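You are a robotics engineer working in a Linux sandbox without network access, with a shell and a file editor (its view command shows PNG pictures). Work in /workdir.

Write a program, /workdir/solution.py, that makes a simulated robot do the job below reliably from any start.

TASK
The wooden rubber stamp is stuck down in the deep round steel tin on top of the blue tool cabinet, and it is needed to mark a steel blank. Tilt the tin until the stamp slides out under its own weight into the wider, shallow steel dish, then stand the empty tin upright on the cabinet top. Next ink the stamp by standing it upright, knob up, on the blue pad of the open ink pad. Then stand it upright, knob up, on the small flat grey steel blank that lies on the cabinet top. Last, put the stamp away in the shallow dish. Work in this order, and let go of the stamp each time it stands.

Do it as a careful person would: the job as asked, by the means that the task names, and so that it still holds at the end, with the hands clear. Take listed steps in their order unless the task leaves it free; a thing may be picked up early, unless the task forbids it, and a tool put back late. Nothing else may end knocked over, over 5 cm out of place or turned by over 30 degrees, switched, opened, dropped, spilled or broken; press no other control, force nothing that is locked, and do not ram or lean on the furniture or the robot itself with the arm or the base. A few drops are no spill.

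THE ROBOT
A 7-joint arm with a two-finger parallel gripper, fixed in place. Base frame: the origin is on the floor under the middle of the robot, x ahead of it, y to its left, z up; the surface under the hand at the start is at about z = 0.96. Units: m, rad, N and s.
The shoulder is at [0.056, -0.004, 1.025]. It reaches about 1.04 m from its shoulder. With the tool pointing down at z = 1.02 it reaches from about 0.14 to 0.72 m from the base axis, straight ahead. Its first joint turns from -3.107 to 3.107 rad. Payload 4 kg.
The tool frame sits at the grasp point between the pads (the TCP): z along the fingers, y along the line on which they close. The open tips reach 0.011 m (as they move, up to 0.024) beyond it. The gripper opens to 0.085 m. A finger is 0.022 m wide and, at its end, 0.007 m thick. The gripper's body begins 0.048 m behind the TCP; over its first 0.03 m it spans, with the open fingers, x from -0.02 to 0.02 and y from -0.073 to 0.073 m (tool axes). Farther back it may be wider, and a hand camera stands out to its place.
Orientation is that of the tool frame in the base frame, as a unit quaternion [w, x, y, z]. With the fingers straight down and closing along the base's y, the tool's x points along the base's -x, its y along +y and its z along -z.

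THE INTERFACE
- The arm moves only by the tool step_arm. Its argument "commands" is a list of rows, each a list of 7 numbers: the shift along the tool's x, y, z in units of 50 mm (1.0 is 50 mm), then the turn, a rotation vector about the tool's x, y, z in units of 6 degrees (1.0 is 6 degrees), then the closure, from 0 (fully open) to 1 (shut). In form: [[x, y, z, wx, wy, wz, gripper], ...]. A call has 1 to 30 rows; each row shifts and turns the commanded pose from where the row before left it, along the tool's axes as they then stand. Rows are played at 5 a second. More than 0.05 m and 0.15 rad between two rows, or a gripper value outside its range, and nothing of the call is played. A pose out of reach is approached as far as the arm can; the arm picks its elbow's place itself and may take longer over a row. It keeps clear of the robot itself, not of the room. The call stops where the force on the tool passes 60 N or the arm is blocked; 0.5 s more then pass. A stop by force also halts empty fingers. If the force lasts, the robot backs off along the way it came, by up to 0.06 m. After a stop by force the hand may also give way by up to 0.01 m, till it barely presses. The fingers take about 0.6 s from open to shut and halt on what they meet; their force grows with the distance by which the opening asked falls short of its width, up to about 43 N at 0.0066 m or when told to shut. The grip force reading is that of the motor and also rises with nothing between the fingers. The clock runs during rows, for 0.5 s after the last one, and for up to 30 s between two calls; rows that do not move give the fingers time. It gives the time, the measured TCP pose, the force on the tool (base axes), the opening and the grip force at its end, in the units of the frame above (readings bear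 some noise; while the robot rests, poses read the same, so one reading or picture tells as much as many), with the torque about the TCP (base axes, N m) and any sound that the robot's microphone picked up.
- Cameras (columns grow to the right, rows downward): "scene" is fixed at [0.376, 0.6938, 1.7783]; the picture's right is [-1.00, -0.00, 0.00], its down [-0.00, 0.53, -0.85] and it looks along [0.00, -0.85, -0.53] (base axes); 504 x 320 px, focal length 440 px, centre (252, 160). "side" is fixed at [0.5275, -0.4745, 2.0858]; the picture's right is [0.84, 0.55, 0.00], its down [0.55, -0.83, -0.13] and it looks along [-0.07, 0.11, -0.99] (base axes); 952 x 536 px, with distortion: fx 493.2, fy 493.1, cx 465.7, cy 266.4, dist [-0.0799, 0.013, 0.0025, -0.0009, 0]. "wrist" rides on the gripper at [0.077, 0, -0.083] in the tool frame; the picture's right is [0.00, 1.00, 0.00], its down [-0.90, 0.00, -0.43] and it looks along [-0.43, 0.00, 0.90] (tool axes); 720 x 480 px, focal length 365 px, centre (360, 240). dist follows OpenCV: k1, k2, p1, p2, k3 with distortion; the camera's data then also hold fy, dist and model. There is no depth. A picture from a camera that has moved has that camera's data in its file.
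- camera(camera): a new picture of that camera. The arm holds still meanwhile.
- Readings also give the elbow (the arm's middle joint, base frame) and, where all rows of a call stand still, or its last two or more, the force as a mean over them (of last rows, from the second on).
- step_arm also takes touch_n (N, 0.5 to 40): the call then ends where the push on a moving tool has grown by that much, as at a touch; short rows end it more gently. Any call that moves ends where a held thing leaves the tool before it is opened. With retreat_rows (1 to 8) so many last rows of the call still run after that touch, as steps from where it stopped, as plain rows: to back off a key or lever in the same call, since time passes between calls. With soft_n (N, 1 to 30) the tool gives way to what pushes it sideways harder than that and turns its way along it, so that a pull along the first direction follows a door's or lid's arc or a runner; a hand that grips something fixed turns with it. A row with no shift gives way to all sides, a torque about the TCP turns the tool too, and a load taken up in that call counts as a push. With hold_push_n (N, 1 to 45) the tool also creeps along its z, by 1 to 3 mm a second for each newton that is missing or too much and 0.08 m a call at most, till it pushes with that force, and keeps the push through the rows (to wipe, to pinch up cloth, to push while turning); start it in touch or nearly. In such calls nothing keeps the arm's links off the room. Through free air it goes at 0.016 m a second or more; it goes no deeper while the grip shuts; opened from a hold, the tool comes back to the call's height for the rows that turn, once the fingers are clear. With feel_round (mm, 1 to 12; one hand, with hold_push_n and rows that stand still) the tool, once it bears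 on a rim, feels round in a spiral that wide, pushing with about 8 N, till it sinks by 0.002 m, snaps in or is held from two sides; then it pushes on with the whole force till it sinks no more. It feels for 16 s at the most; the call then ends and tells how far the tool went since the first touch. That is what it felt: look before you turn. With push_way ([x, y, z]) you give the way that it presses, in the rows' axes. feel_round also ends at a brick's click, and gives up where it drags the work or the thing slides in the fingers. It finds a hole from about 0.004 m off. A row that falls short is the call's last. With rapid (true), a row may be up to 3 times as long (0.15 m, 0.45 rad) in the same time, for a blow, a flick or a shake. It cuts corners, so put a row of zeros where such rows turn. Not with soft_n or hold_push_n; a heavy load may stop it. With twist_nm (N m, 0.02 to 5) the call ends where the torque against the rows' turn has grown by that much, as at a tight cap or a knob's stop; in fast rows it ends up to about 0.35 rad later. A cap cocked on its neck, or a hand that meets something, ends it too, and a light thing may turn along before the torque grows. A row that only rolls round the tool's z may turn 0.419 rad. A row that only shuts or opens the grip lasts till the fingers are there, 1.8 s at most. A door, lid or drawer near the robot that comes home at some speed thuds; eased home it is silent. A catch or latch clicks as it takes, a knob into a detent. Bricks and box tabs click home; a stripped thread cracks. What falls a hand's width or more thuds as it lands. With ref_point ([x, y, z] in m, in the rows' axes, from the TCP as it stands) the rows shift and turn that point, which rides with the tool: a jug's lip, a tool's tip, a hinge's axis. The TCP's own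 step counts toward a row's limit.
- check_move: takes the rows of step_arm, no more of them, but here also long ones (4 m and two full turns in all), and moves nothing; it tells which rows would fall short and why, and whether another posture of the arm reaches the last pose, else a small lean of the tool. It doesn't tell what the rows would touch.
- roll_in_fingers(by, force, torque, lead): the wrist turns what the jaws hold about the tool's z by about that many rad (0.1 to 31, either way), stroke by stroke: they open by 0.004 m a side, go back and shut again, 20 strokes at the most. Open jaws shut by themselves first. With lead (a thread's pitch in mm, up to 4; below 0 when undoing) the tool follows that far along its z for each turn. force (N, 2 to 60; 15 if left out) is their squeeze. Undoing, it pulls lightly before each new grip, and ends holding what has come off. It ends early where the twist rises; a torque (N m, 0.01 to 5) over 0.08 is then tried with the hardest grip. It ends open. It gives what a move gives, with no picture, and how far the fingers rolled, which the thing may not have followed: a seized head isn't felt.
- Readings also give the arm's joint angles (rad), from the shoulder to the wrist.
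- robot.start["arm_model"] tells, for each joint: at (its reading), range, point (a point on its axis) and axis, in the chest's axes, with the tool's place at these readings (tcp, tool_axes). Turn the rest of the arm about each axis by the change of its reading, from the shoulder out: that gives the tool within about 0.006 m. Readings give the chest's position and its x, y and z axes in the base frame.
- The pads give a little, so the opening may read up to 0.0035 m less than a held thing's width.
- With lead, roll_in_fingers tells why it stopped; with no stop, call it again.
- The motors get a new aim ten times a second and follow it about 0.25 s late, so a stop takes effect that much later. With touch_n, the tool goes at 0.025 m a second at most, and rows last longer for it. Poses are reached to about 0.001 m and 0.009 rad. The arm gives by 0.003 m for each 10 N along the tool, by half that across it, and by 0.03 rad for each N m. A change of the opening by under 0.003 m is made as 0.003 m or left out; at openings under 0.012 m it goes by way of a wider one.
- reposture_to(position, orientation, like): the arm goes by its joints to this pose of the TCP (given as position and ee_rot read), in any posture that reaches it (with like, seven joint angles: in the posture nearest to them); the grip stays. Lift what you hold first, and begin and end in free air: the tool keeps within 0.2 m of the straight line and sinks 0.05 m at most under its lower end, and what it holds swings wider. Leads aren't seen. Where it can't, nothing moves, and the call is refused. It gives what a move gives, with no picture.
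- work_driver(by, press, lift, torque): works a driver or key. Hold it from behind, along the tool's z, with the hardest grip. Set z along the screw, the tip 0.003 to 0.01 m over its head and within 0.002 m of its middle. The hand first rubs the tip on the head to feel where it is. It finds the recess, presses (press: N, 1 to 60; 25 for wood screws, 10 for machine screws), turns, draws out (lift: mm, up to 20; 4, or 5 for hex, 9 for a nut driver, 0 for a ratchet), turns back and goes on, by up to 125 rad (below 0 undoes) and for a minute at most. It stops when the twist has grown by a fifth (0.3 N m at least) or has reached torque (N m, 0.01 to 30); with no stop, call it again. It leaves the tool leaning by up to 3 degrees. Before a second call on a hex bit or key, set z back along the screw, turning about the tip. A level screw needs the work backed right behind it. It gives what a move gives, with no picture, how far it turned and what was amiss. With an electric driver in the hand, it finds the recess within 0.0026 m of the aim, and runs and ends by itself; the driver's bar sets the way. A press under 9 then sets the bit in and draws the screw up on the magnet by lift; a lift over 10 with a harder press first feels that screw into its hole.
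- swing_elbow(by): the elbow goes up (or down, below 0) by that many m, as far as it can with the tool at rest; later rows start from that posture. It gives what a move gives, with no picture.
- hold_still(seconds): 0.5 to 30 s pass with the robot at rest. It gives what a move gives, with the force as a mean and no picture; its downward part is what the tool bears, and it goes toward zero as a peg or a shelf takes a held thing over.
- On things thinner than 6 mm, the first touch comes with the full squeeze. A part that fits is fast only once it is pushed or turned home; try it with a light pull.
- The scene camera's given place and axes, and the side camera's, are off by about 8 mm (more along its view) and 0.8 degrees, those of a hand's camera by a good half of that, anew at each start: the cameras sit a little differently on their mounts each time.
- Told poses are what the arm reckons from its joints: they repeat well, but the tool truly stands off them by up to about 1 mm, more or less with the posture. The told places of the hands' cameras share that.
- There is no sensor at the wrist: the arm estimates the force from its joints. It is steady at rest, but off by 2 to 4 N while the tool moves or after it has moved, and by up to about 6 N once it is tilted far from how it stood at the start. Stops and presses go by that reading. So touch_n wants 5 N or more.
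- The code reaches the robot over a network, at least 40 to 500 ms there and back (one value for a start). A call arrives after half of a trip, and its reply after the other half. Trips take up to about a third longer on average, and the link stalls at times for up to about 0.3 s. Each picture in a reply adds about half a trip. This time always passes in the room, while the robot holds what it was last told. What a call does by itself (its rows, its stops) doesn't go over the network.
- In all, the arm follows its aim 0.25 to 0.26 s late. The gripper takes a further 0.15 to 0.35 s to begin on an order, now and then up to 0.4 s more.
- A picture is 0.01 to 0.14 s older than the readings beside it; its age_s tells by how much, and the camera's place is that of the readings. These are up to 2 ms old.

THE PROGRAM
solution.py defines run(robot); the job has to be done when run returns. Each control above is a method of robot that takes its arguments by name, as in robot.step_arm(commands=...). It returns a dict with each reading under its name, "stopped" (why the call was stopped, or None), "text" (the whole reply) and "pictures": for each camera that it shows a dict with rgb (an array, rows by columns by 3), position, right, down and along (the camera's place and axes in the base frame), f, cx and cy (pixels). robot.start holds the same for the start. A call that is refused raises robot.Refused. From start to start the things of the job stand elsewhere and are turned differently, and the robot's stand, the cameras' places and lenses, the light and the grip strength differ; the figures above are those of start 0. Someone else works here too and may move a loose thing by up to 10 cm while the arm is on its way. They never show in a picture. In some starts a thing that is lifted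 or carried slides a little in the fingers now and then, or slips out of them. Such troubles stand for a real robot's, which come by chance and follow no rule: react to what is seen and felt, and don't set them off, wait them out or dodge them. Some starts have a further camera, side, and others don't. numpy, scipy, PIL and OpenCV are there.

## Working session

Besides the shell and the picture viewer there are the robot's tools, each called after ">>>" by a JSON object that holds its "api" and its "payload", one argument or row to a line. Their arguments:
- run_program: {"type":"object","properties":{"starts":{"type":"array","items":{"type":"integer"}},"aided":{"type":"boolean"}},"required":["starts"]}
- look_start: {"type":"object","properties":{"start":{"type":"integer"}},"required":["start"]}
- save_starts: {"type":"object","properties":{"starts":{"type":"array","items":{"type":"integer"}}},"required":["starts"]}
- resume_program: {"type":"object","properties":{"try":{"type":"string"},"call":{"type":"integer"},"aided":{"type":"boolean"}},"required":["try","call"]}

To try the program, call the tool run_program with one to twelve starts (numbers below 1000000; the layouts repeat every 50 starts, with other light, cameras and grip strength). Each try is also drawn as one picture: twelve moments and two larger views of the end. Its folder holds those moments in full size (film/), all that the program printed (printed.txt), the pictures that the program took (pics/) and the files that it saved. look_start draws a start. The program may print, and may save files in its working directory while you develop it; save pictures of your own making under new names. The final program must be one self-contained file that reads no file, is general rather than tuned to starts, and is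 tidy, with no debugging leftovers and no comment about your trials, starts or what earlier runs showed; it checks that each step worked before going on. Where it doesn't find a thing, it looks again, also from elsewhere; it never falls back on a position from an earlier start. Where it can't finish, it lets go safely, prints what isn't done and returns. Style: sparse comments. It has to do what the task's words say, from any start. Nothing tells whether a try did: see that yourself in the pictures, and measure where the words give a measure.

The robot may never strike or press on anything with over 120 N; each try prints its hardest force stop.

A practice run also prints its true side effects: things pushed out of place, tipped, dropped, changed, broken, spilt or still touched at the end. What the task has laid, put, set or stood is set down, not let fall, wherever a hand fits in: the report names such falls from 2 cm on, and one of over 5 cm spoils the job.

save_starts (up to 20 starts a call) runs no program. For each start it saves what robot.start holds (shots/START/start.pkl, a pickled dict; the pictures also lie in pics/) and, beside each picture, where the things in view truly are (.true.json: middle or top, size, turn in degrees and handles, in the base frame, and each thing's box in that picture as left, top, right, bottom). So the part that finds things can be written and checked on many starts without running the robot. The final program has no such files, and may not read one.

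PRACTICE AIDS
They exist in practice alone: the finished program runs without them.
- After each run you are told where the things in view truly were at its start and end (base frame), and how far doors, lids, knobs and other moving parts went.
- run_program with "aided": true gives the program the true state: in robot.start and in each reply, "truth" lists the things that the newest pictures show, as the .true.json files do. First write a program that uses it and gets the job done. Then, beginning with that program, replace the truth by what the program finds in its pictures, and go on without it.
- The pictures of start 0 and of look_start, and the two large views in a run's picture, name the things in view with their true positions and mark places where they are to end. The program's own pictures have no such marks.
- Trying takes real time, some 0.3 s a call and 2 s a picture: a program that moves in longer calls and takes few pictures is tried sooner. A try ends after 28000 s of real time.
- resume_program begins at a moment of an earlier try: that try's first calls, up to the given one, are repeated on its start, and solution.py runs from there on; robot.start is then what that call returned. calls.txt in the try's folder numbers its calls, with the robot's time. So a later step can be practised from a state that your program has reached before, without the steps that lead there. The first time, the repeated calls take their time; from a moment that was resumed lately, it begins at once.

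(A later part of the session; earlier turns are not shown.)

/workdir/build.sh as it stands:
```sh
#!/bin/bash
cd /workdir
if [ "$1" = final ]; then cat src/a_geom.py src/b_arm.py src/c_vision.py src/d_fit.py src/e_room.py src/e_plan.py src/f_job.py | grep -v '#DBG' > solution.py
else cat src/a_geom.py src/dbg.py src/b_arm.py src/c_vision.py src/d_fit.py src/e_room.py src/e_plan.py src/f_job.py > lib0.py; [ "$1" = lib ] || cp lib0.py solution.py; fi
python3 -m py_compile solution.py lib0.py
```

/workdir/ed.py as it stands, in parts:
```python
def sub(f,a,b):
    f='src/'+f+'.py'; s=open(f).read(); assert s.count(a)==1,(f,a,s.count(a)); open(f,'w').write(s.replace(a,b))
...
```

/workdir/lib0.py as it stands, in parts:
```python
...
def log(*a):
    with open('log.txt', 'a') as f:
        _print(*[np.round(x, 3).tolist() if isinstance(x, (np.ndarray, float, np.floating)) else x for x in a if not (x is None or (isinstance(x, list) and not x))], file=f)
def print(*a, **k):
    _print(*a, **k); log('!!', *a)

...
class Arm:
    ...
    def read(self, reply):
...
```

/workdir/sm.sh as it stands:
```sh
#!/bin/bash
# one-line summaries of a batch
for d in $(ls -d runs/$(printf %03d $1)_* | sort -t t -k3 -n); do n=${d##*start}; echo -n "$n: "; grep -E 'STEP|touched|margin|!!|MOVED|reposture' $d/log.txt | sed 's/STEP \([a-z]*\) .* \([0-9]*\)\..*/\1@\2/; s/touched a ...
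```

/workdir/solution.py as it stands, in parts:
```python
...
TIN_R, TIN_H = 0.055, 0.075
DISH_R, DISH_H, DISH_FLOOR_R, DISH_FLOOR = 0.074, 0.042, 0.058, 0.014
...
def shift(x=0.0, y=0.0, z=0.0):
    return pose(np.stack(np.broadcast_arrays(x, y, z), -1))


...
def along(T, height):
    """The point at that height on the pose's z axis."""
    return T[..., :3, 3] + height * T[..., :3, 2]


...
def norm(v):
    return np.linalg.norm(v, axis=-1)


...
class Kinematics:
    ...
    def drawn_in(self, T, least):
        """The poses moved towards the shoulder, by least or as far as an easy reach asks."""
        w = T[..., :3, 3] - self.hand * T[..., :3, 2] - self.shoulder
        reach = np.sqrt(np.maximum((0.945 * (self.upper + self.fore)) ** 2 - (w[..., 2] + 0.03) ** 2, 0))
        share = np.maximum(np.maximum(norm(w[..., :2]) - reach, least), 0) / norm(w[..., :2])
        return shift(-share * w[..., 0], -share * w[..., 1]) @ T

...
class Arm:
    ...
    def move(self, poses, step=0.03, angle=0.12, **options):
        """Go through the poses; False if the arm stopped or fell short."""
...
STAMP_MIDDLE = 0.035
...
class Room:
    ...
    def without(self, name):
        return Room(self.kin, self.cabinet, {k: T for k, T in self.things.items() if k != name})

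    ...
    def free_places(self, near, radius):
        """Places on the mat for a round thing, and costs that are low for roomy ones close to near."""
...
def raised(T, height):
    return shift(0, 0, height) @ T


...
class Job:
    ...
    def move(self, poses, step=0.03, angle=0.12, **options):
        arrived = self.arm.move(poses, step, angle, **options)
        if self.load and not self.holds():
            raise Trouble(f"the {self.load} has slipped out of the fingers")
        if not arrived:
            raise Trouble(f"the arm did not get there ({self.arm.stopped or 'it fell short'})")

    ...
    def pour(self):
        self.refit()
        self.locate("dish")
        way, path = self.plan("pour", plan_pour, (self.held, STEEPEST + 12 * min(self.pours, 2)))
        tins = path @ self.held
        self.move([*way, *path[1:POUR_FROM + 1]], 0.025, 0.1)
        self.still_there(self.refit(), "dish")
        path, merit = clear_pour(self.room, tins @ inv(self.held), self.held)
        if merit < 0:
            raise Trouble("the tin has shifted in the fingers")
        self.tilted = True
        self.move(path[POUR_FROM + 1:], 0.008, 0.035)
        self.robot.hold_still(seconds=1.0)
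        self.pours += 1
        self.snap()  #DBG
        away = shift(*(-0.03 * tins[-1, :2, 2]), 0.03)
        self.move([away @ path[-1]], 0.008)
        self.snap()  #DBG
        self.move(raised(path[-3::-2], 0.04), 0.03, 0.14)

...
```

View /workdir/runs/021_start213/film.png

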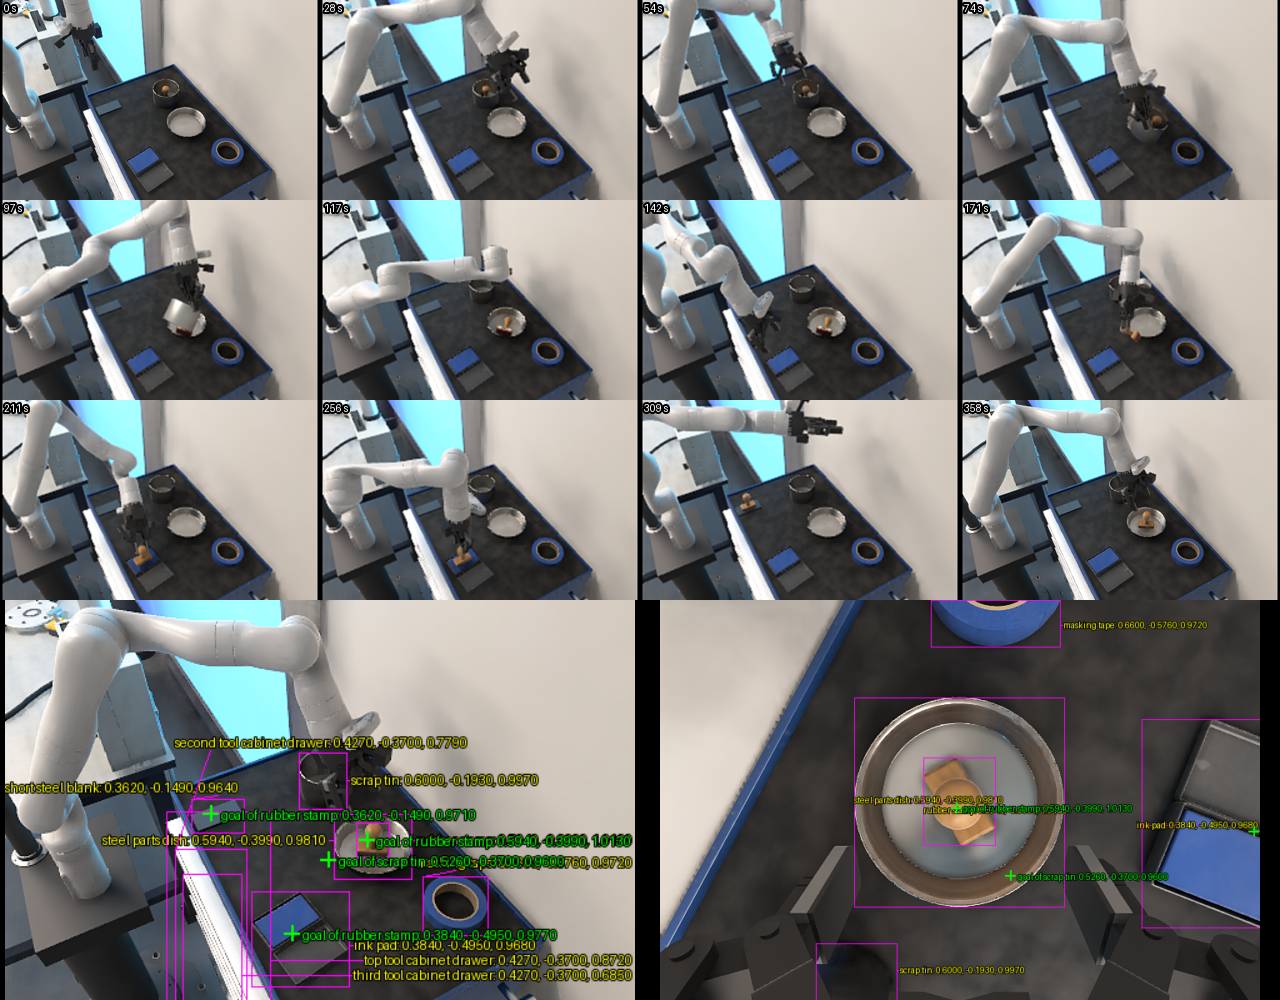

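```bash
cd /workdir && cat src/x_drop.py bdrop.sh ed.py; python3 - <<'E'
import glob,re,ast,json
# did anything get moved early by the other person? compare first and later truths before the grasp
for d in sorted(glob.glob('runs/0*_start*')):
    try: L=open(d+'/log.txt').read().split('\n')
    except: continue
    pts=[]
    for l in L:
        if l.startswith('  grip 0.0 '): break
        m=re.search(r"\('p tin', (\[[^\]]*\])",l)
        if m: pts.append(ast.literal_eval(m.group(1)))
    if pts and (max(abs(p[0]-pts[0][0])+abs(p[1]-pts[0][1]) for p in pts)>0.005 or min(abs(pts[0][0]-x) for x in (0.5,0.55,0.6,0.65))>0.003): print(d,pts)
E
ls runs | wc -l; grep -l MOVED runs/*/log.txt
```

```text
# ---- practice only: let the tin go at a chosen tilt
DROP = {}
_job_move = Job.move
def _move(self, poses, step=0.03, angle=0.12, **options):
    if self.load == "tin" and not DROP.get('done'):
        if 'tilt' not in DROP:
            rng = np.random.default_rng(int(self.robot.start['pictures']['wrist']['rgb'].astype(np.int64).sum()) + DROP_SEED)
            DROP['tilt'], DROP['back'] = rng.uniform(25, 123) * DEG, rng.random() < 0.4
        path = subdivide(self.arm.T, poses, step, angle)
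        tilts = tilt(path @ self.held)
        hit = (tilts <= DROP['tilt']) if DROP['back'] and self.pours else (tilts >= DROP['tilt']) & (not DROP['back'])
        if hit.any():
            self.arm.move(path[:hit.argmax() + 1], step * 1.01, angle * 1.01)
            log('DROP', DROP['tilt'] / DEG, DROP['back'])
            DROP['done'] = True
            self.arm.grip(0.022)
            self.robot.hold_still(seconds=1.5)
            self.arm.grip(0.0)
            if not self.holds():
                raise Trouble("the tin has slipped out of the fingers")
            poses = path[hit.argmax():]
    return _job_move(self, poses, step, angle, **options)
Job.move = _move
#!/bin/bash
cd /workdir; ./build.sh; cat src/x_drop.py >> solution.py; echo "DROP_SEED = ${1:-0}
STOP_AFTER = ${2:-2}" >> solution.py; python3 -m py_compile solution.py
def sub(f,a,b):
    f='src/'+f+'.py'; s=open(f).read(); assert s.count(a)==1,(f,a,s.count(a)); open(f,'w').write(s.replace(a,b))
def between(f,a,b,new):
    f='src/'+f+'.py'; s=open(f).read(); assert s.count(a)==1,(f,a,s.count(a)); i=s.index(a); j=s.index(b,i+len(a)) if b else len(s); open(f,'w').write(s[:i]+new+s[j:])
runs/013_start14 [[0.578, -0.31, 0.997], [0.578, -0.31, 0.997], [0.578, -0.31, 0.997], [0.578, -0.31, 0.997]]
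runs/014_start14 [[0.578, -0.31, 0.997], [0.578, -0.31, 0.997], [0.578, -0.31, 0.997], [0.578, -0.31, 0.997]]
runs/014_start21 [[0.539, 0.309, 0.997], [0.539, 0.309, 0.997], [0.539, 0.309, 0.997], [0.539, 0.309, 0.997], [0.539, 0.309, 0.997], [0.539, 0.309, 0.997]]
runs/014_start48 [[0.463, -0.457, 0.997], [0.463, -0.457, 0.997], [0.463, -0.457, 0.997], [0.463, -0.457, 0.997], [0.463, -0.457, 0.997], [0.463, -0.457, 0.997]]
runs/016_start64 [[0.578, -0.31, 0.997], [0.578, -0.31, 0.997], [0.578, -0.31, 0.997], [0.578, -0.31, 0.997]]
runs/017_start114 [[0.578, -0.31, 0.997], [0.578, -0.31, 0.997], [0.578, -0.31, 0.997], [0.578, -0.31, 0.997]]
runs/017_start121 [[0.54, 0.309, 0.997], [0.54, 0.309, 0.997], [0.54, 0.309, 0.997], [0.54, 0.309, 0.997]]
runs/017_start148 [[0.463, -0.457, 0.997], [0.463, -0.457, 0.997], [0.463, -0.457, 0.997], [0.463, -0.457, 0.997], [0.463, -0.457, 0.997], [0.463, -0.457, 0.997]]
runs/018_start114 [[0.578, -0.31, 0.997], [0.578, -0.31, 0.997], [0.578, -0.31, 0.997], [0.578, -0.31, 0.997]]
runs/018_start121 [[0.54, 0.309, 0.997], [0.54, 0.309, 0.997], [0.54, 0.309, 0.997], [0.54, 0.309, 0.997]]
runs/019_start121 [[0.54, 0.309, 0.997], [0.54, 0.309, 0.997], [0.54, 0.309, 0.997], [0.54, 0.309, 0.997]]
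runs/020_start114 [[0.578, -0.31, 0.997], [0.578, -0.31, 0.997], [0.578, -0.31, 0.997], [0.578, -0.31, 0.997]]
runs/020_start148 [[0.463, -0.457, 0.997], [0.463, -0.457, 0.997], [0.463, -0.457, 0.997], [0.463, -0.457, 0.997], [0.463, -0.457, 0.997], [0.463, -0.457, 0.997]]
118
runs/012_start6/log.txt
runs/013_start10/log.txt
runs/015_start24/log.txt
runs/016_start36/log.txt
runs/016_start52/log.txt
runs/018_start100/log.txt
runs/018_start101/log.txt
runs/018_start103/log.txt
runs/018_start126/log.txt
runs/019_start100/log.txt
runs/019_start105/log.txt
runs/020_start159/log.txt
```

```bash
cd /workdir && for d in 012_start6 013_start10 015_start24 016_start36 016_start52; do echo == $d; grep -B3 MOVED runs/$d/log.txt | cut -c1-150 | head -8; done; ls runs/021_start200; head -20 runs/021_start200/calls.txt | cut -c1-150
```

```text
== 012_start6
  move 14 t 171.5 at [0.49, -0.191, 1.1] miss 1.5 0.008 q [-0.5, 0.53, -0.63, 1.16, -2.48, -1.77, 1.0] dq 0.01 F [-1.2, 2.7, 1.5] w 0.085
picture 20 ('p tin', [0.597, 0.192, 0.997], -81.0, 0, None) ('stamp', [0.625, -0.021, 1.013], -137.0, 0, [[0.625, -0.021, 1.035]])
  find pad [0.474, -0.246] 91.0 0.97
MOVED pad
== 013_start10
  move 11 t 30.2 at [0.339, -0.537, 1.164] miss 1.0 0.005 q [-0.95, 0.41, 0.16, 1.05, 0.03, 1.27, -0.24] dq 0.03 F [1.3, 0.2, 0.1] w 0.085
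picture 4 ('p tin', [0.55, -0.153, 0.997], -90.0, 0, None) ('stamp', [0.55, -0.153, 1.003], -90.0, 0, [[0.55, -0.153, 1.025]])
  find tape [0.595, -0.509] 0.0 0.876
MOVED tape
--
  move 13 t 40.3 at [0.528, -0.495, 1.136] miss 0.9 0.006 q [-0.48, 0.5, 0.26, 1.14, 0.33, 0.96, -0.74] dq 0.01 F [-0.3, 0.2, 1.6] w 0.085
picture 5 ('p tin', [0.55, -0.153, 0.997], -90.0, 0, None) ('stamp', [0.55, -0.153, 1.003], -90.0, 0, [[0.55, -0.153, 1.025]])
  find tape [0.608, -0.505] 0.0 0.991
== 015_start24
  move 12 t 25.7 at [0.341, -0.476, 1.179] miss 1.4 0.011 q [-0.76, 0.27, 0.28, 1.21, 0.05, 1.24, -0.29] dq 0.05 F [-0.1, 1.5, 0.5] w 0.085
picture 3 ('p tin', [0.55, -0.095, 0.997], -90.0, 0, None) ('stamp', [0.55, -0.095, 1.003], -90.0, 0, [[0.55, -0.095, 1.025]])
  find tape [0.597, -0.446] 0.0 0.902
MOVED tape
--
  move 7 t 58.7 at [0.505, -0.084, 1.148] miss 1.3 0.007 q [0.17, 0.12, -0.23, 1.79, 0.99, 1.26, -1.77] dq 0.01 F [-0.4, -0.3, -1.1] w 0.007
picture 8 ('p tin', [0.552, -0.063, 1.108], -76.0, 1, None) ('stamp', [0.551, -0.062, 1.114], -76.0, 1, [[0.55, -0.063, 1.135]])
  find tape [0.61, -0.445] 0.0 0.957
== 016_start36
picture 12 ('p tin', [0.592, -0.173, 0.997], -79.0, 0, None) ('stamp', [0.509, -0.313, 0.99], -108.0, 89, [[0.53, -0.32, 0.99]])
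  find dish [0.489, -0.309] 0.0 0.624
  find tin [0.593, -0.172] 0.0 0.975
MOVED tin
== 016_start52
  move 24 t 132.9 at [0.344, -0.218, 1.342] miss 1.8 0.01 q [-2.35, 0.53, -2.25, 1.23, 0.3, 1.52, 0.27] dq 0.07 F [0.3, -0.8, 0.5] w 0.085
picture 18 ('p tin', [0.377, -0.534, 1.013], 6.0, 0, None) ('stamp', [0.53, -0.323, 0.99], -126.0, 89, [[0.548, -0.335, 0.99]])
  find tape [0.607, -0.531] 0.0 0.936
MOVED tape
--
  move 14 t 231.1 at [0.511, -0.365, 1.214] miss 0.8 0.002 q [-0.09, 0.59, 0.59, 0.8, 0.35, 1.6, -1.22] dq 0.02 F [0.6, 0.3, -0.2] w 0.085
picture 33 ('p tin', [0.377, -0.534, 1.013], 6.0, 0, None) ('stamp', [0.53, -0.323, 0.99], -126.0, 89, [[0.548, -0.335, 0.99]])
  find tape [0.603, -0.52] 0.0 0.961
calls.txt
film
film.png
log.txt
pics
printed.txt
shots.pkl
solution.py
1 4.9 s reposture_to
2 8.9 s step_arm
3 9.3 s camera
4 12.9 s step_arm
5 13.2 s camera
6 26.6 s step_arm
7 26.9 s camera
8 31.0 s step_arm
9 32.8 s step_arm
10 33.1 s camera
11 34.4 s step_arm
12 36.4 s step_arm
13 38.0 s step_arm
14 39.6 s step_arm
15 39.9 s camera
16 42.9 s step_arm
17 43.2 s camera
18 50.3 s step_arm
19 55.1 s step_arm
20 55.4 s camera
```

```bash
cd /workdir && python3 - <<'E'
from ed import *
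sub('f_job','self.move(raised(path[-3::-2], 0.04), 0.03, 0.14)','self.move(self.arm.kin.drawn_in(raised(path[-3::-2], 0.04), 0.0), 0.03, 0.14)')
E
cat > src/x_move.py <<'E'

# ---- practice only: make the belief about a thing wrong by up to 10 cm, as if it had been moved
MV = {}
def _displace(self, name, key, chance):
    if 'rng' not in MV:
        MV['rng'] = np.random.default_rng(int(self.robot.start['pictures']['wrist']['rgb'].astype(np.int64).sum()) + MOVE_SEED)
    rng = MV['rng']
    if key in MV or name not in self.things: return
    MV[key] = True
    if rng.random() > chance: return
    T = self.things[name]
    radius = {'tin': TIN_R, 'dish': DISH_R, 'pad': 0.05, 'blank': 0.04, 'stamp': 0.03}[name]
    room = self.room.without(name)
    if name == 'stamp':
        under = self.room.under(along(T, STAMP_MIDDLE))
        if under: room = room.without(under)
    places, costs = room.free_places(T[:3, 3], radius)
    d = norm(places[:, :2] - T[:2, 3])
    ok = np.flatnonzero(np.isfinite(costs) & (d > 0.02) & (d < 0.1))
    if not len(ok): return
    p = places[rng.choice(ok)]
    S = shift(p[0] - T[0, 3], p[1] - T[1, 3])
    self.things[name] = S @ T
    if name == 'stamp':
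        self.sighting.view = copy.copy(self.sighting.view)
        self.sighting.view.T = S @ self.sighting.view.T
    log('!! DISPLACE', name, S[:2, 3])
_take_tin, _locate, _take_stamp, _put_stamp = Job.take_tin, Job.locate, Job.take_stamp, Job.put_stamp
def take_tin(self):
    _displace(self, 'tin', 'tin', 0.6); return _take_tin(self)
def locate(self, name):
    view = _locate(self, name)
    if name == 'dish' and self.load == 'tin' and not self.tilted: _displace(self, 'dish', 'pour', 0.6)
    return view
def take_stamp(self, name):
    _displace(self, 'stamp', 's' + name, 0.3); return _take_stamp(self, name)
def put_stamp(self, name):
    _displace(self, name, 'p' + name, 0.5); return _put_stamp(self, name)
Job.take_tin, Job.locate, Job.take_stamp, Job.put_stamp = take_tin, locate, take_stamp, put_stamp
E
cat > bmove.sh <<'E'
#!/bin/bash
cd /workdir; ./build.sh; cat src/x_move.py >> solution.py; echo "MOVE_SEED = ${1:-0}" >> solution.py; python3 -m py_compile solution.py
E
chmod +x bmove.sh; ./bmove.sh 1
```

```text
(no output)
```

>>> {"api": "run_program", "payload": {
  "starts": [219,220,222,223,225,227,228,229],
  "aided": true
}}

```text
start 219: the program ran to its end; ended at 450 s after 168 calls; force stops 0; side effects: none; picture: runs/022_start219/film.png
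truly, at the start (base frame, m): scrap tin middle [0.55, -0.29, 0.997], turned -90.0 degrees; steel parts dish middle [0.54, -0.44, 0.981], turned -90.0 degrees; tool cabinet top top [0.476, -0.37, 0.96], turned -90.0 degrees; rubber stamp middle [0.55, -0.29, 1.003], turned -90.0 degrees; ink pad middle [0.365, -0.608, 0.968], turned 90.0 degrees; short steel blank middle [0.321, -0.139, 0.964], turned 179.0 degrees
truly, at the end (base frame, m): scrap tin middle [0.57, -0.228, 0.997], turned -153.0 degrees; steel parts dish middle [0.54, -0.44, 0.981], turned -90.0 degrees; tool cabinet top top [0.476, -0.37, 0.96], turned -90.0 degrees; rubber stamp middle [0.324, -0.139, 1.007], turned 179.0 degrees; ink pad middle [0.365, -0.608, 0.968], turned 90.0 degrees; short steel blank middle [0.321, -0.139, 0.964], turned 179.0 degrees; top tool cabinet drawer middle [0.377, -0.37, 0.872], slid to 0.0 (shut 0.0, open 0.375); second tool cabinet drawer middle [0.377, -0.37, 0.779], slid to 0.0 (shut 0.0, open 0.375)
truly, parts that move: top tool cabinet drawer slides from 0 (shut) to 375 (open) mm: 0 at the start, 0 to 0 on the way, 0 at the end; second tool cabinet drawer slides from 0 (shut) to 375 (open) mm: 0 at the start, 0 to 0 on the way, 0 at the end; third tool cabinet drawer slides from 0 (shut) to 375 (open) mm: 0 at the start, 0 to 0 on the way, 0 at the end
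the dish is no longer where it was
the stamp is no longer where it was
the stamp has slipped out of the fingers
the arm keeps its posture: it found no way there; nothing moved
there is no way to set the stamp down
the arm keeps its posture: it found no way there; nothing moved
there is no way to look there
the arm keeps its posture: it found no way there; nothing moved
there is no way to look there
the arm keeps its posture: it found no way there; nothing moved
there is no way to look there
the arm keeps its posture: it found no way there; nothing moved
there is no way to look there
the arm keeps its posture: it found no way there; nothing moved
there is no way to look there
the arm keeps its posture: it found no way there; nothing moved
there is no way to look there
the arm keeps its posture: it found no way there; nothing moved
Not done: put the stamp in the dish

start 220: the program ran to its end; ended at 498 s after 218 calls; force stops 0; side effects: none; picture: runs/022_start220/film.png
truly, at the start (base frame, m): scrap tin middle [0.55, -0.146, 0.997], turned -90.0 degrees; steel parts dish middle [0.54, -0.336, 0.981], turned 88.0 degrees; tool cabinet top top [0.476, -0.32, 0.96], turned -90.0 degrees; rubber stamp middle [0.55, -0.146, 1.003], turned -90.0 degrees; ink pad middle [0.348, -0.429, 0.968], turned -51.0 degrees; short steel blank middle [0.408, -0.044, 0.964], turned -85.0 degrees
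truly, at the end (base frame, m): scrap tin middle [0.567, -0.115, 0.997], turned -41.0 degrees; steel parts dish middle [0.54, -0.336, 0.981], turned 88.0 degrees; tool cabinet top top [0.476, -0.32, 0.96], turned -90.0 degrees; rubber stamp middle [0.54, -0.335, 1.013], turned -90.0 degrees; ink pad middle [0.348, -0.429, 0.968], turned -51.0 degrees; short steel blank middle [0.408, -0.044, 0.964], turned -85.0 degrees; masking tape middle [0.61, -0.496, 0.972], turned -90.0 degrees; top tool cabinet drawer middle [0.377, -0.32, 0.872], slid to 0.0 (shut 0.0, open 0.375); second tool cabinet drawer middle [0.377, -0.32, 0.779], slid to 0.0 (shut 0.0, open 0.375); third tool cabinet drawer middle [0.377, -0.32, 0.685], slid to 0.0 (shut 0.0, open 0.375)
truly, parts that move: top tool cabinet drawer slides from 0 (shut) to 375 (open) mm: 0 at the start, 0 to 0 on the way, 0 at the end; second tool cabinet drawer slides from 0 (shut) to 375 (open) mm: 0 at the start, 0 to 0 on the way, 0 at the end; third tool cabinet drawer slides from 0 (shut) to 375 (open) mm: 0 at the start, 0 to 0 on the way, 0 at the end; fourth tool cabinet drawer slides from 0 (shut) to 375 (open) mm: 0 at the start, 0 to 0 on the way, 0 at the end
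the tin is no longer where it was
the dish is no longer where it was
the stamp has slipped out of the fingers
the stamp has slipped out of the fingers
the stamp is no longer where it was
Done.

start 222: the program ran to its end; ended at 406 s after 174 calls; force stops 0; side effects: none; picture: runs/022_start222/film.png
truly, at the start (base frame, m): scrap tin middle [0.55, -0.153, 0.997], turned -90.0 degrees; steel parts dish middle [0.54, -0.303, 0.981], turned -90.0 degrees; tool cabinet top top [0.476, -0.42, 0.96], turned -90.0 degrees; rubber stamp middle [0.55, -0.153, 1.003], turned -90.0 degrees; ink pad middle [0.365, -0.453, 0.968], turned -19.0 degrees; short steel blank middle [0.354, -0.213, 0.964], turned 45.0 degrees; top tool cabinet drawer middle [0.377, -0.42, 0.872], slid to 0.0 (shut 0.0, open 0.375)
truly, at the end (base frame, m): scrap tin middle [0.503, -0.438, 0.997], turned -7.0 degrees; steel parts dish middle [0.54, -0.302, 0.981], turned -91.0 degrees; tool cabinet top top [0.476, -0.42, 0.96], turned -90.0 degrees; rubber stamp middle [0.54, -0.303, 1.013], turned -134.0 degrees; ink pad middle [0.365, -0.453, 0.968], turned -19.0 degrees; short steel blank middle [0.354, -0.213, 0.964], turned 45.0 degrees; masking tape middle [0.61, -0.503, 0.972], turned -90.0 degrees; top tool cabinet drawer middle [0.377, -0.42, 0.872], slid to 0.0 (shut 0.0, open 0.375); second tool cabinet drawer middle [0.377, -0.42, 0.779], slid to 0.0 (shut 0.0, open 0.375)
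truly, parts that move: top tool cabinet drawer slides from 0 (shut) to 375 (open) mm: 0 at the start, 0 to 0 on the way, 0 at the end; second tool cabinet drawer slides from 0 (shut) to 375 (open) mm: 0 at the start, 0 to 0 on the way, 0 at the end; third tool cabinet drawer slides from 0 (shut) to 375 (open) mm: 0 at the start, 0 to 0 on the way, 0 at the end
the stamp is no longer where it was
the stamp has slipped out of the fingers
the stamp is no longer where it was
Done.

start 223: the program ran to its end; ended at 346 s after 130 calls; force stops 0; side effects: none; picture: runs/022_start223/film.png
truly, at the start (base frame, m): scrap tin middle [0.6, -0.187, 0.997], turned -90.0 degrees; steel parts dish middle [0.65, -0.361, 0.981], turned 149.0 degrees; tool cabinet top top [0.526, -0.37, 0.96], turned -90.0 degrees; rubber stamp middle [0.6, -0.187, 1.003], turned -90.0 degrees; ink pad middle [0.411, -0.319, 0.968], turned -52.0 degrees; short steel blank middle [0.375, -0.15, 0.964], turned -22.0 degrees; top tool cabinet drawer middle [0.427, -0.37, 0.872], slid to 0.0 (shut 0.0, open 0.375)
truly, at the end (base frame, m): scrap tin middle [0.604, -0.153, 0.997], turned -43.0 degrees; steel parts dish middle [0.65, -0.361, 0.981], turned 149.0 degrees; tool cabinet top top [0.526, -0.37, 0.96], turned -90.0 degrees; rubber stamp middle [0.648, -0.361, 1.013], turned -165.0 degrees; ink pad middle [0.411, -0.319, 0.968], turned -52.0 degrees; short steel blank middle [0.375, -0.15, 0.964], turned -22.0 degrees; masking tape middle [0.66, -0.537, 0.972], turned -90.0 degrees; top tool cabinet drawer middle [0.427, -0.37, 0.872], slid to 0.0 (shut 0.0, open 0.375); second tool cabinet drawer middle [0.427, -0.37, 0.779], slid to 0.0 (shut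 0.0, open 0.375)
truly, parts that move: top tool cabinet drawer slides from 0 (shut) to 375 (open) mm: 0 at the start, 0 to 0 on the way, 0 at the end; second tool cabinet drawer slides from 0 (shut) to 375 (open) mm: 0 at the start, 0 to 0 on the way, 0 at the end; third tool cabinet drawer slides from 0 (shut) to 375 (open) mm: 0 at the start, 0 to 0 on the way, 0 at the end
the tin is no longer where it was
the pad is no longer where it was
the dish is no longer where it was
Done.

start 225: the program ran to its end; ended at 464 s after 200 calls; force stops 0; side effects: none; picture: runs/022_start225/film.png
truly, at the start (base frame, m): scrap tin middle [0.55, -0.119, 0.997], turned -90.0 degrees; steel parts dish middle [0.525, -0.294, 0.981], turned 84.0 degrees; tool cabinet top top [0.476, -0.37, 0.96], turned -90.0 degrees; rubber stamp middle [0.55, -0.119, 1.003], turned -90.0 degrees; ink pad middle [0.477, -0.482, 0.968], turned 180.0 degrees; short steel blank middle [0.425, -0.099, 0.964], turned 73.0 degrees; top tool cabinet drawer middle [0.377, -0.37, 0.872], slid to 0.0 (shut 0.0, open 0.375)
truly, at the end (base frame, m): scrap tin middle [0.54, -0.127, 0.997], turned 26.0 degrees; steel parts dish middle [0.525, -0.294, 0.981], turned 84.0 degrees; tool cabinet top top [0.476, -0.37, 0.96], turned -90.0 degrees; rubber stamp middle [0.523, -0.294, 1.013], turned 122.0 degrees; ink pad middle [0.477, -0.482, 0.968], turned 180.0 degrees; short steel blank middle [0.425, -0.099, 0.964], turned 73.0 degrees; masking tape middle [0.61, -0.469, 0.972], turned -90.0 degrees; top tool cabinet drawer middle [0.377, -0.37, 0.872], slid to 0.0 (shut 0.0, open 0.375)
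truly, parts that move: top tool cabinet drawer slides from 0 (shut) to 375 (open) mm: 0 at the start, 0 to 0 on the way, 0 at the end; second tool cabinet drawer slides from 0 (shut) to 375 (open) mm: 0 at the start, 0 to 0 on the way, 0 at the end
the dish is no longer where it was
the arm did not get there (stopped in row 4: the force on the tool changed by as much as was asked; the commanded pose now lies on the row's line, as far along as the tool got)
the stamp has slipped out of the fingers
the stamp has slipped out of the fingers
the stamp is no longer where it was
the blank is no longer where it was
the dish is no longer where it was
Done.

start 227: the program ran to its end; ended at 356 s after 156 calls; force stops 0; side effects: none; picture: runs/022_start227/film.png
truly, at the start (base frame, m): scrap tin middle [0.55, -0.129, 0.997], turned -90.0 degrees; steel parts dish middle [0.528, -0.311, 0.981], turned 92.0 degrees; tool cabinet top top [0.476, -0.37, 0.96], turned -90.0 degrees; rubber stamp middle [0.55, -0.129, 1.003], turned -90.0 degrees; ink pad middle [0.34, -0.548, 0.968], turned 77.0 degrees; short steel blank middle [0.326, -0.105, 0.964], turned -71.0 degrees; top tool cabinet drawer middle [0.377, -0.37, 0.872], slid to 0.0 (shut 0.0, open 0.375)
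truly, at the end (base frame, m): scrap tin middle [0.558, -0.129, 0.997], turned -60.0 degrees; steel parts dish middle [0.528, -0.311, 0.981], turned 92.0 degrees; tool cabinet top top [0.476, -0.37, 0.96], turned -90.0 degrees; rubber stamp middle [0.526, -0.31, 1.013], turned 180.0 degrees; ink pad middle [0.34, -0.548, 0.968], turned 77.0 degrees; short steel blank middle [0.326, -0.105, 0.964], turned -71.0 degrees; masking tape middle [0.61, -0.479, 0.972], turned -90.0 degrees; top tool cabinet drawer middle [0.377, -0.37, 0.872], slid to 0.0 (shut 0.0, open 0.375); second tool cabinet drawer middle [0.377, -0.37, 0.779], slid to 0.0 (shut 0.0, open 0.375)
truly, parts that move: top tool cabinet drawer slides from 0 (shut) to 375 (open) mm: 0 at the start, 0 to 0 on the way, 0 at the end; second tool cabinet drawer slides from 0 (shut) to 375 (open) mm: 0 at the start, 0 to 0 on the way, 0 at the end; third tool cabinet drawer slides from 0 (shut) to 375 (open) mm: 0 at the start, 0 to 0 on the way, 0 at the end; fourth tool cabinet drawer slides from 0 (shut) to 375 (open) mm: 0 at the start, 0 to 0 on the way, 0 at the end
the tin is no longer where it was
the dish is no longer where it was
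the stamp is no longer where it was
the dish is no longer where it was
Done.

start 228: the program ran to its end; ended at 332 s after 120 calls; force stops 0; side effects: none; picture: runs/022_start228/film.png
truly, at the start (base frame, m): scrap tin middle [0.6, -0.122, 0.997], turned -90.0 degrees; steel parts dish middle [0.625, -0.306, 0.981], turned 91.0 degrees; tool cabinet top top [0.526, -0.37, 0.96], turned -90.0 degrees; rubber stamp middle [0.6, -0.122, 1.003], turned -90.0 degrees; ink pad middle [0.434, -0.563, 0.968], turned -74.0 degrees; short steel blank middle [0.475, -0.154, 0.964], turned -179.0 degrees
truly, at the end (base frame, m): scrap tin middle [0.628, -0.127, 0.997], turned -70.0 degrees; steel parts dish middle [0.625, -0.306, 0.981], turned 91.0 degrees; tool cabinet top top [0.526, -0.37, 0.96], turned -90.0 degrees; rubber stamp middle [0.623, -0.307, 1.013], turned -14.0 degrees; ink pad middle [0.434, -0.563, 0.968], turned -74.0 degrees; short steel blank middle [0.475, -0.154, 0.964], turned -179.0 degrees; masking tape middle [0.66, -0.472, 0.972], turned -90.0 degrees; top tool cabinet drawer middle [0.427, -0.37, 0.872], slid to 0.0 (shut 0.0, open 0.375); second tool cabinet drawer middle [0.427, -0.37, 0.779], slid to 0.0 (shut 0.0, open 0.375)
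truly, parts that move: top tool cabinet drawer slides from 0 (shut) to 375 (open) mm: 0 at the start, 0 to 0 on the way, 0 at the end; second tool cabinet drawer slides from 0 (shut) to 375 (open) mm: 0 at the start, 0 to 0 on the way, 0 at the end; third tool cabinet drawer slides from 0 (shut) to 375 (open) mm: 0 at the start, 0 to 0 on the way, 0 at the end
the tin is no longer where it was
the blank is no longer where it was
Done.

start 229: the program ran to its end; ended at 354 s after 153 calls; force stops 0; side effects: none; picture: runs/022_start229/film.png
truly, at the start (base frame, m): scrap tin middle [0.55, -0.142, 0.997], turned -90.0 degrees; steel parts dish middle [0.52, -0.335, 0.981], turned -101.0 degrees; tool cabinet top top [0.476, -0.37, 0.96], turned -90.0 degrees; rubber stamp middle [0.55, -0.142, 1.003], turned -90.0 degrees; ink pad middle [0.425, -0.576, 0.968], turned 9.0 degrees; short steel blank middle [0.35, -0.313, 0.964], turned 53.0 degrees; top tool cabinet drawer middle [0.377, -0.37, 0.872], slid to 0.0 (shut 0.0, open 0.375)
truly, at the end (base frame, m): scrap tin middle [0.547, -0.134, 0.997], turned -71.0 degrees; steel parts dish middle [0.52, -0.335, 0.981], turned -101.0 degrees; tool cabinet top top [0.476, -0.37, 0.96], turned -90.0 degrees; rubber stamp middle [0.524, -0.336, 1.013], turned 15.0 degrees; ink pad middle [0.425, -0.576, 0.968], turned 9.0 degrees; short steel blank middle [0.35, -0.313, 0.964], turned 53.0 degrees; masking tape middle [0.61, -0.492, 0.972], turned -90.0 degrees; top tool cabinet drawer middle [0.377, -0.37, 0.872], slid to 0.0 (shut 0.0, open 0.375); second tool cabinet drawer middle [0.377, -0.37, 0.779], slid to 0.0 (shut 0.0, open 0.375)
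truly, parts that move: top tool cabinet drawer slides from 0 (shut) to 375 (open) mm: 0 at the start, 0 to 0 on the way, 0 at the end; second tool cabinet drawer slides from 0 (shut) to 375 (open) mm: 0 at the start, 0 to 0 on the way, 0 at the end; third tool cabinet drawer slides from 0 (shut) to 375 (open) mm: 0 at the start, 0 to 0 on the way, 0 at the end; fourth tool cabinet drawer slides from 0 (shut) to 375 (open) mm: 0 at the start, 0 to 0 on the way, 0 at the end
the tin is no longer where it was
the stamp is no longer where it was
the stamp is no longer where it was
the dish is no longer where it was
Done.
```

```bash
cd /workdir && ./sm.sh 22; sed -n '/STEP put/,$p' runs/022_start219/log.txt | cut -c1-230 | head -48
```

```text
219: find@0 RP pour@48 !DISPLACE dish [-0.059, -0.001] !dish is no longer where it was t-0 MOVED dish stand@152 t3 ink@173 t-0 p(20,17,0) stand@230 !DISPLACE stamp [0.041, -0.003] !stamp is no longer where it was !stamp SLIP t0 b(19,10,0) put@336 !DISPLACE dish [0.031, 0.04] !arm keeps its posture: it found no way there; nothing moved RP !there is no way to set stamp down !arm keeps its posture: it found no way there; nothing moved RP !there is no way to look there !arm keeps its posture: it found no way there; nothing moved RP !there is no way to look there !arm keeps its posture: it found no way there; nothing moved RP !there is no way to look there !arm keeps its posture: it found no way there; nothing moved RP !there is no way to look there !arm keeps its posture: it found no way there; nothing moved RP !there is no way to look there !arm keeps its posture: it found no way there; nothing moved RP !there is no way to look there !arm keeps its posture: it found no way there; nothing moved RP !Not done: put stamp in dish 
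220: find@0 RP pour@15 !DISPLACE tin [0.048, -0.052] !tin is no longer where it was MOVED tin !DISPLACE dish [0.049, -0.001] !dish is no longer where it was t2 MOVED dish stand@136 t1 ink@157 t-0 p(-42,-259,94) t3 p(18,11,1) stand@259 !stamp SLIP !stamp SLIP t-0 b(16,3,1) put@410 !DISPLACE stamp [0.002, -0.083] !stamp is no longer where it was RP t0 !Done. 
222: find@0 RP pour@13 !DISPLACE dish [0.002, 0.055] MOVED dish stand@71 t4 ink@101 t1 p(-99,-219,0) t1 p(19,16,1) stand@198 !DISPLACE stamp [-0.021, -0.061] !stamp is no longer where it was RP !DISPLACE blank [-0.012, -0.016] !stamp SLIP MOVED blank RP t1 b(18,6,0) put@340 !DISPLACE stamp [0.048, -0.056] !stamp is no longer where it was t1 !Done. 
223: find@0 RP pour@12 !DISPLACE tin [0.024, -0.023] !tin is no longer where it was MOVED tin stand@93 t0 RP ink@123 !DISPLACE pad [0.09, 0.041] !pad is no longer where it was t0 p(20,15,1) stand@221 t1 RP b(20,9,0) put@284 !DISPLACE dish [-0.037, -0.031] !dish is no longer where it was MOVED dish t1 !Done. 
225: find@0 RP pour@12 !DISPLACE dish [0.063, 0.035] !dish is no longer where it was t2 RP !arm did not get there (stopped in row 4: force on tool changed by as much as was asked; commanded pose now lies on row's line, as far along as tool got) MOVED dish stand@152 t2 ink@177 !DISPLACE pad [0.022, -0.07] !stamp SLIP MOVED pad !stamp SLIP t1 p(20,16,0) stand@319 !DISPLACE stamp [-0.024, -0.01] !stamp is no longer where it was !DISPLACE blank [0.005, -0.028] !blank is no longer where it was MOVED blank t1 b(18,10,0) put@405 !DISPLACE dish [0.067, 0.019] !dish is no longer where it was t2 !Done. 
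227: find@0 RP pour@11 !DISPLACE tin [-0.084, 0.001] !tin is no longer where it was MOVED tin !DISPLACE dish [-0.041, 0.044] !dish is no longer where it was t2 MOVED dish stand@138 t1 ink@160 !DISPLACE stamp [0.025, 0.007] !stamp is no longer where it was t2 p(20,13,0) stand@239 t2 RP b(20,8,0) put@305 !DISPLACE dish [-0.041, 0.045] !dish is no longer where it was MOVED dish t2 !Done. 
228: find@0 RP pour@39 !DISPLACE tin [0.036, -0.004] !tin is no longer where it was MOVED tin !DISPLACE dish [-0.028, -0.013] MOVED dish stand@116 t0 ink@142 t0 p(20,16,0) stand@210 !DISPLACE blank [0.002, 0.027] !blank is no longer where it was MOVED blank t3 b(20,9,0) put@283 t1 !Done. 
229: find@0 RP pour@37 !DISPLACE tin [-0.033, -0.039] !tin is no longer where it was MOVED tin stand@102 t3 ink@126 !DISPLACE stamp [-0.015, -0.05] !stamp is no longer where it was t4 RP p(20,16,0) stand@210 t0 RP b(18,10,0) put@272 !DISPLACE stamp [0.077, 0.062] !stamp is no longer where it was !DISPLACE dish [0.025, -0.007] !dish is no longer where it was MOVED dish t1 !Done. 
STEP put the stamp in the dish 336.1
  choose plan_look 389 tried 1 comfort 0.383 cost 0.168
  move 21 t 343.0 at [0.544, -0.411, 1.133] miss 1.2 0.01 q [-0.42, 0.64, 0.28, 0.76, 0.18, 1.5, -0.94] dq 0.04 F [-0.4, 2.4, 0.5] w 0.085
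picture 43 ('p tin', [0.57, -0.228, 0.997], -153.0, 0, None) ('stamp', [0.322, -0.138, 1.007], 179.0, 0, [[0.322, -0.138, 1.029]])
  find pad [0.402, -0.606] 89.0 0.718
  find dish [0.54, -0.439] 0.0 0.984
  find dish [0.54, -0.439] 0.0 0.984
  choose plan_pick 1302 tried 6 comfort 0.133 cost 0.323
  move 26 t 351.9 at [0.605, -0.421, 1.43] miss 2.6 0.012 q [-0.37, 0.15, 0.35, 1.45, 1.37, -0.07, -1.45] dq 0.46 F [-0.4, 3.0, 0.5] w 0.085
  move 25 t 357.8 at [0.314, -0.141, 1.091] miss 5.1 0.007 q [-0.52, -0.22, 0.13, 1.94, 3.0, -1.21, -2.47] dq 0.05 F [0.1, 0.4, -0.4] w 0.085
  grip 0.043 0.043 0.2 [0.2, 0.2, -0.4] [('mean force', [0.14, 0.25, -0.47])]
picture 44 ('p tin', [0.57, -0.228, 0.997], -153.0, 0, None) ('stamp', [0.322, -0.138, 1.007], 179.0, 0, [[0.322, -0.138, 1.029]])
  stamp fit [0.322, -0.138, 1.007] [0.322, -0.138, 1.029] tilt 1 yaw -1 xz 0.014 q 0.891 [5988, 5649, 5631, 5448, 5252, 2402]
  move 1 t 361.8 at [0.319, -0.138, 1.076] miss 0.9 0.006 q [-0.52, -0.21, 0.11, 1.98, 3.0, -1.15, -2.48] dq 0.01 F [-0.1, 1.1, -0.2] w 0.043
  move 6 t 363.8 at [0.318, -0.138, 1.041] miss 0.5 0.003 q [-0.52, -0.19, 0.12, 2.08, 2.98, -1.03, -2.45] dq 0.01 F [-0.5, 1.3, 1.7] w 0.043
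  grip 0.0 0.031 30.0 [-0.5, 1.2, 2.1] [('mean force', [-0.53, 1.27, 1.94])]
  move 4 t 367.0 at [0.319, -0.138, 1.071] miss 0.8 0.003 q [-0.53, -0.21, 0.11, 2.0, 2.99, -1.13, -2.47] dq 0.0 F [0.4, 1.5, -0.8] w 0.031
!! DISPLACE dish [0.031, 0.04]
picture 45 ('p tin', [0.57, -0.228, 0.997], -153.0, 0, None) ('stamp', [0.323, -0.139, 1.037], 179.0, 0, [[0.323, -0.139, 1.059]])
  stamp fit [0.322, -0.138, 1.037] [0.322, -0.138, 1.059] tilt 1 yaw -1 xz -0.0 q 0.837 [2731, 2582, 2586, 2501, 2519, 2565, 2582, 2468, 2378]
  choose plan_set_down 10 tried 11 comfort 0.0 cost 0.147
  choose plan_set_down 146 tried 30 comfort 0.0 cost 0.147
  choose plan_set_down 0 tried 1 comfort 0.0 cost inf
  move 8 t 375.6 at [0.319, -0.138, 1.194] miss 0.5 0.0 q [-0.55, -0.21, 0.09, 1.6, 3.0, -1.52, -2.54] dq 0.02 F [0.7, 0.3, -1.0] w 0.031
  choose plan_posture 75 tried 2 comfort 0.355 cost 0.196
!! the arm keeps its posture: it found no way there; nothing moved
  reposture [-0.561, 0.006, -0.0, 1.562, 0.52, 1.081, -0.88] [-0.545, -0.211, 0.091, 1.604, 2.998, -1.525, -2.538] 375.6
  choose plan_set_down 10 tried 11 comfort 0.0 cost 0.12
  choose plan_set_down 146 tried 30 comfort 0.0 cost 0.12
  choose plan_set_down 0 tried 1 comfort 0.0 cost inf
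!! there is no way to set the stamp down
  choose plan_look 347 tried 30 comfort 0.0 cost 0.445
  move 4 t 385.4 at [0.319, -0.138, 1.194] miss 0.4 0.0 q [-0.55, -0.21, 0.09, 1.6, 3.0, -1.52, -2.54] dq 0.0 F [0.7, 0.1, -0.9] w 0.031
  choose plan_posture 75 tried 2 comfort 0.355 cost 0.196
!! the arm keeps its posture: it found no way there; nothing moved
  reposture [-0.561, 0.006, -0.0, 1.562, 0.52, 1.081, -0.88] [-0.545, -0.211, 0.091, 1.604, 2.998, -1.525, -2.538] 385.4
  choose plan_look 347 tried 30 comfort 0.0 cost 0.445
!! there is no way to look there
  choose plan_look 347 tried 30 comfort 0.0 cost 0.451
  move 4 t 393.5 at [0.319, -0.139, 1.195] miss 0.6 0.0 q [-0.55, -0.21, 0.09, 1.6, 3.0, -1.53, -2.54] dq 0.0 F [0.6, -0.3, -0.6] w 0.031
  choose plan_posture 75 tried 2 comfort 0.355 cost 0.196
!! the arm keeps its posture: it found no way there; nothing moved
  reposture [-0.561, 0.006, -0.0, 1.562, 0.52, 1.081, -0.88] [-0.545, -0.211, 0.091, 1.6, 2.998, -1.527, -2.538] 393.5
  choose plan_look 347 tried 30 comfort 0.0 cost 0.451
!! there is no way to look there
  choose plan_look 347 tried 30 comfort 0.0 cost 0.456
  choose plan_posture 75 tried 2 comfort 0.355 cost 0.196
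!! the arm keeps its posture: it found no way there; nothing moved
```

View /workdir/runs/022_start219/film.png

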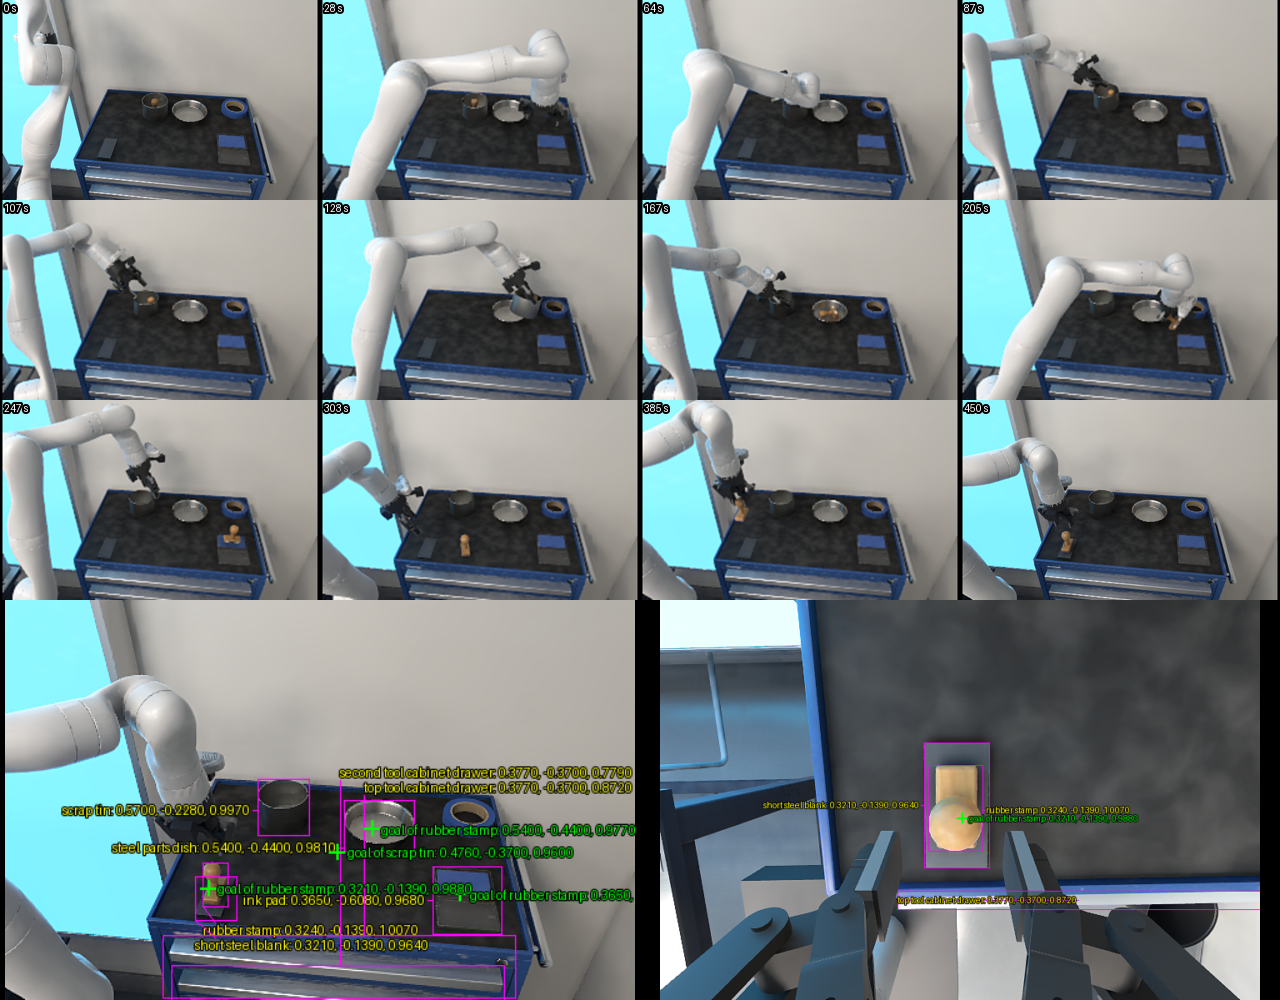

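```bash
cd /workdir; grep -h 'keeps its posture' runs/*/printed.txt | sort | uniq -c; grep -l 'keeps its posture' runs/*/printed.txt; python3 - <<'E'
import glob,re,ast
n=0;neg=0;low=0;runs=set()
for f in sorted(glob.glob('runs/0[12][0-9]_*/log.txt')):
    for l in open(f):
        m=re.search(r' q (\[[^\]]*\]) dq ([0-9.]+)',l)
        if m:
            q=ast.literal_eval(m.group(1)); n+=1
            if q[5]<0: neg+=1; runs.add(f[5:-8])
print(n,neg,len(runs),sorted(runs))
E
```

```text
     18 the arm keeps its posture: it found no way there; nothing moved
runs/013_start14/printed.txt
runs/014_start37/printed.txt
runs/015_start26/printed.txt
runs/022_start219/printed.txt
6256 303 33 ['012_start0', '012_start5', '012_start6', '012_start7', '013_start11', '013_start13', '013_start17', '014_start11', '014_start14', '014_start26', '014_start37', '014_start42', '014_start45', '015_start25', '015_start26', '015_start27', '015_start33', '016_start36', '016_start39', '016_start40', '016_start43', '017_start126', '018_start126', '019_start121', '021_start200', '021_start202', '021_start204', '021_start209', '021_start216', '021_start217', '022_start219', '022_start222', '022_start227']
```

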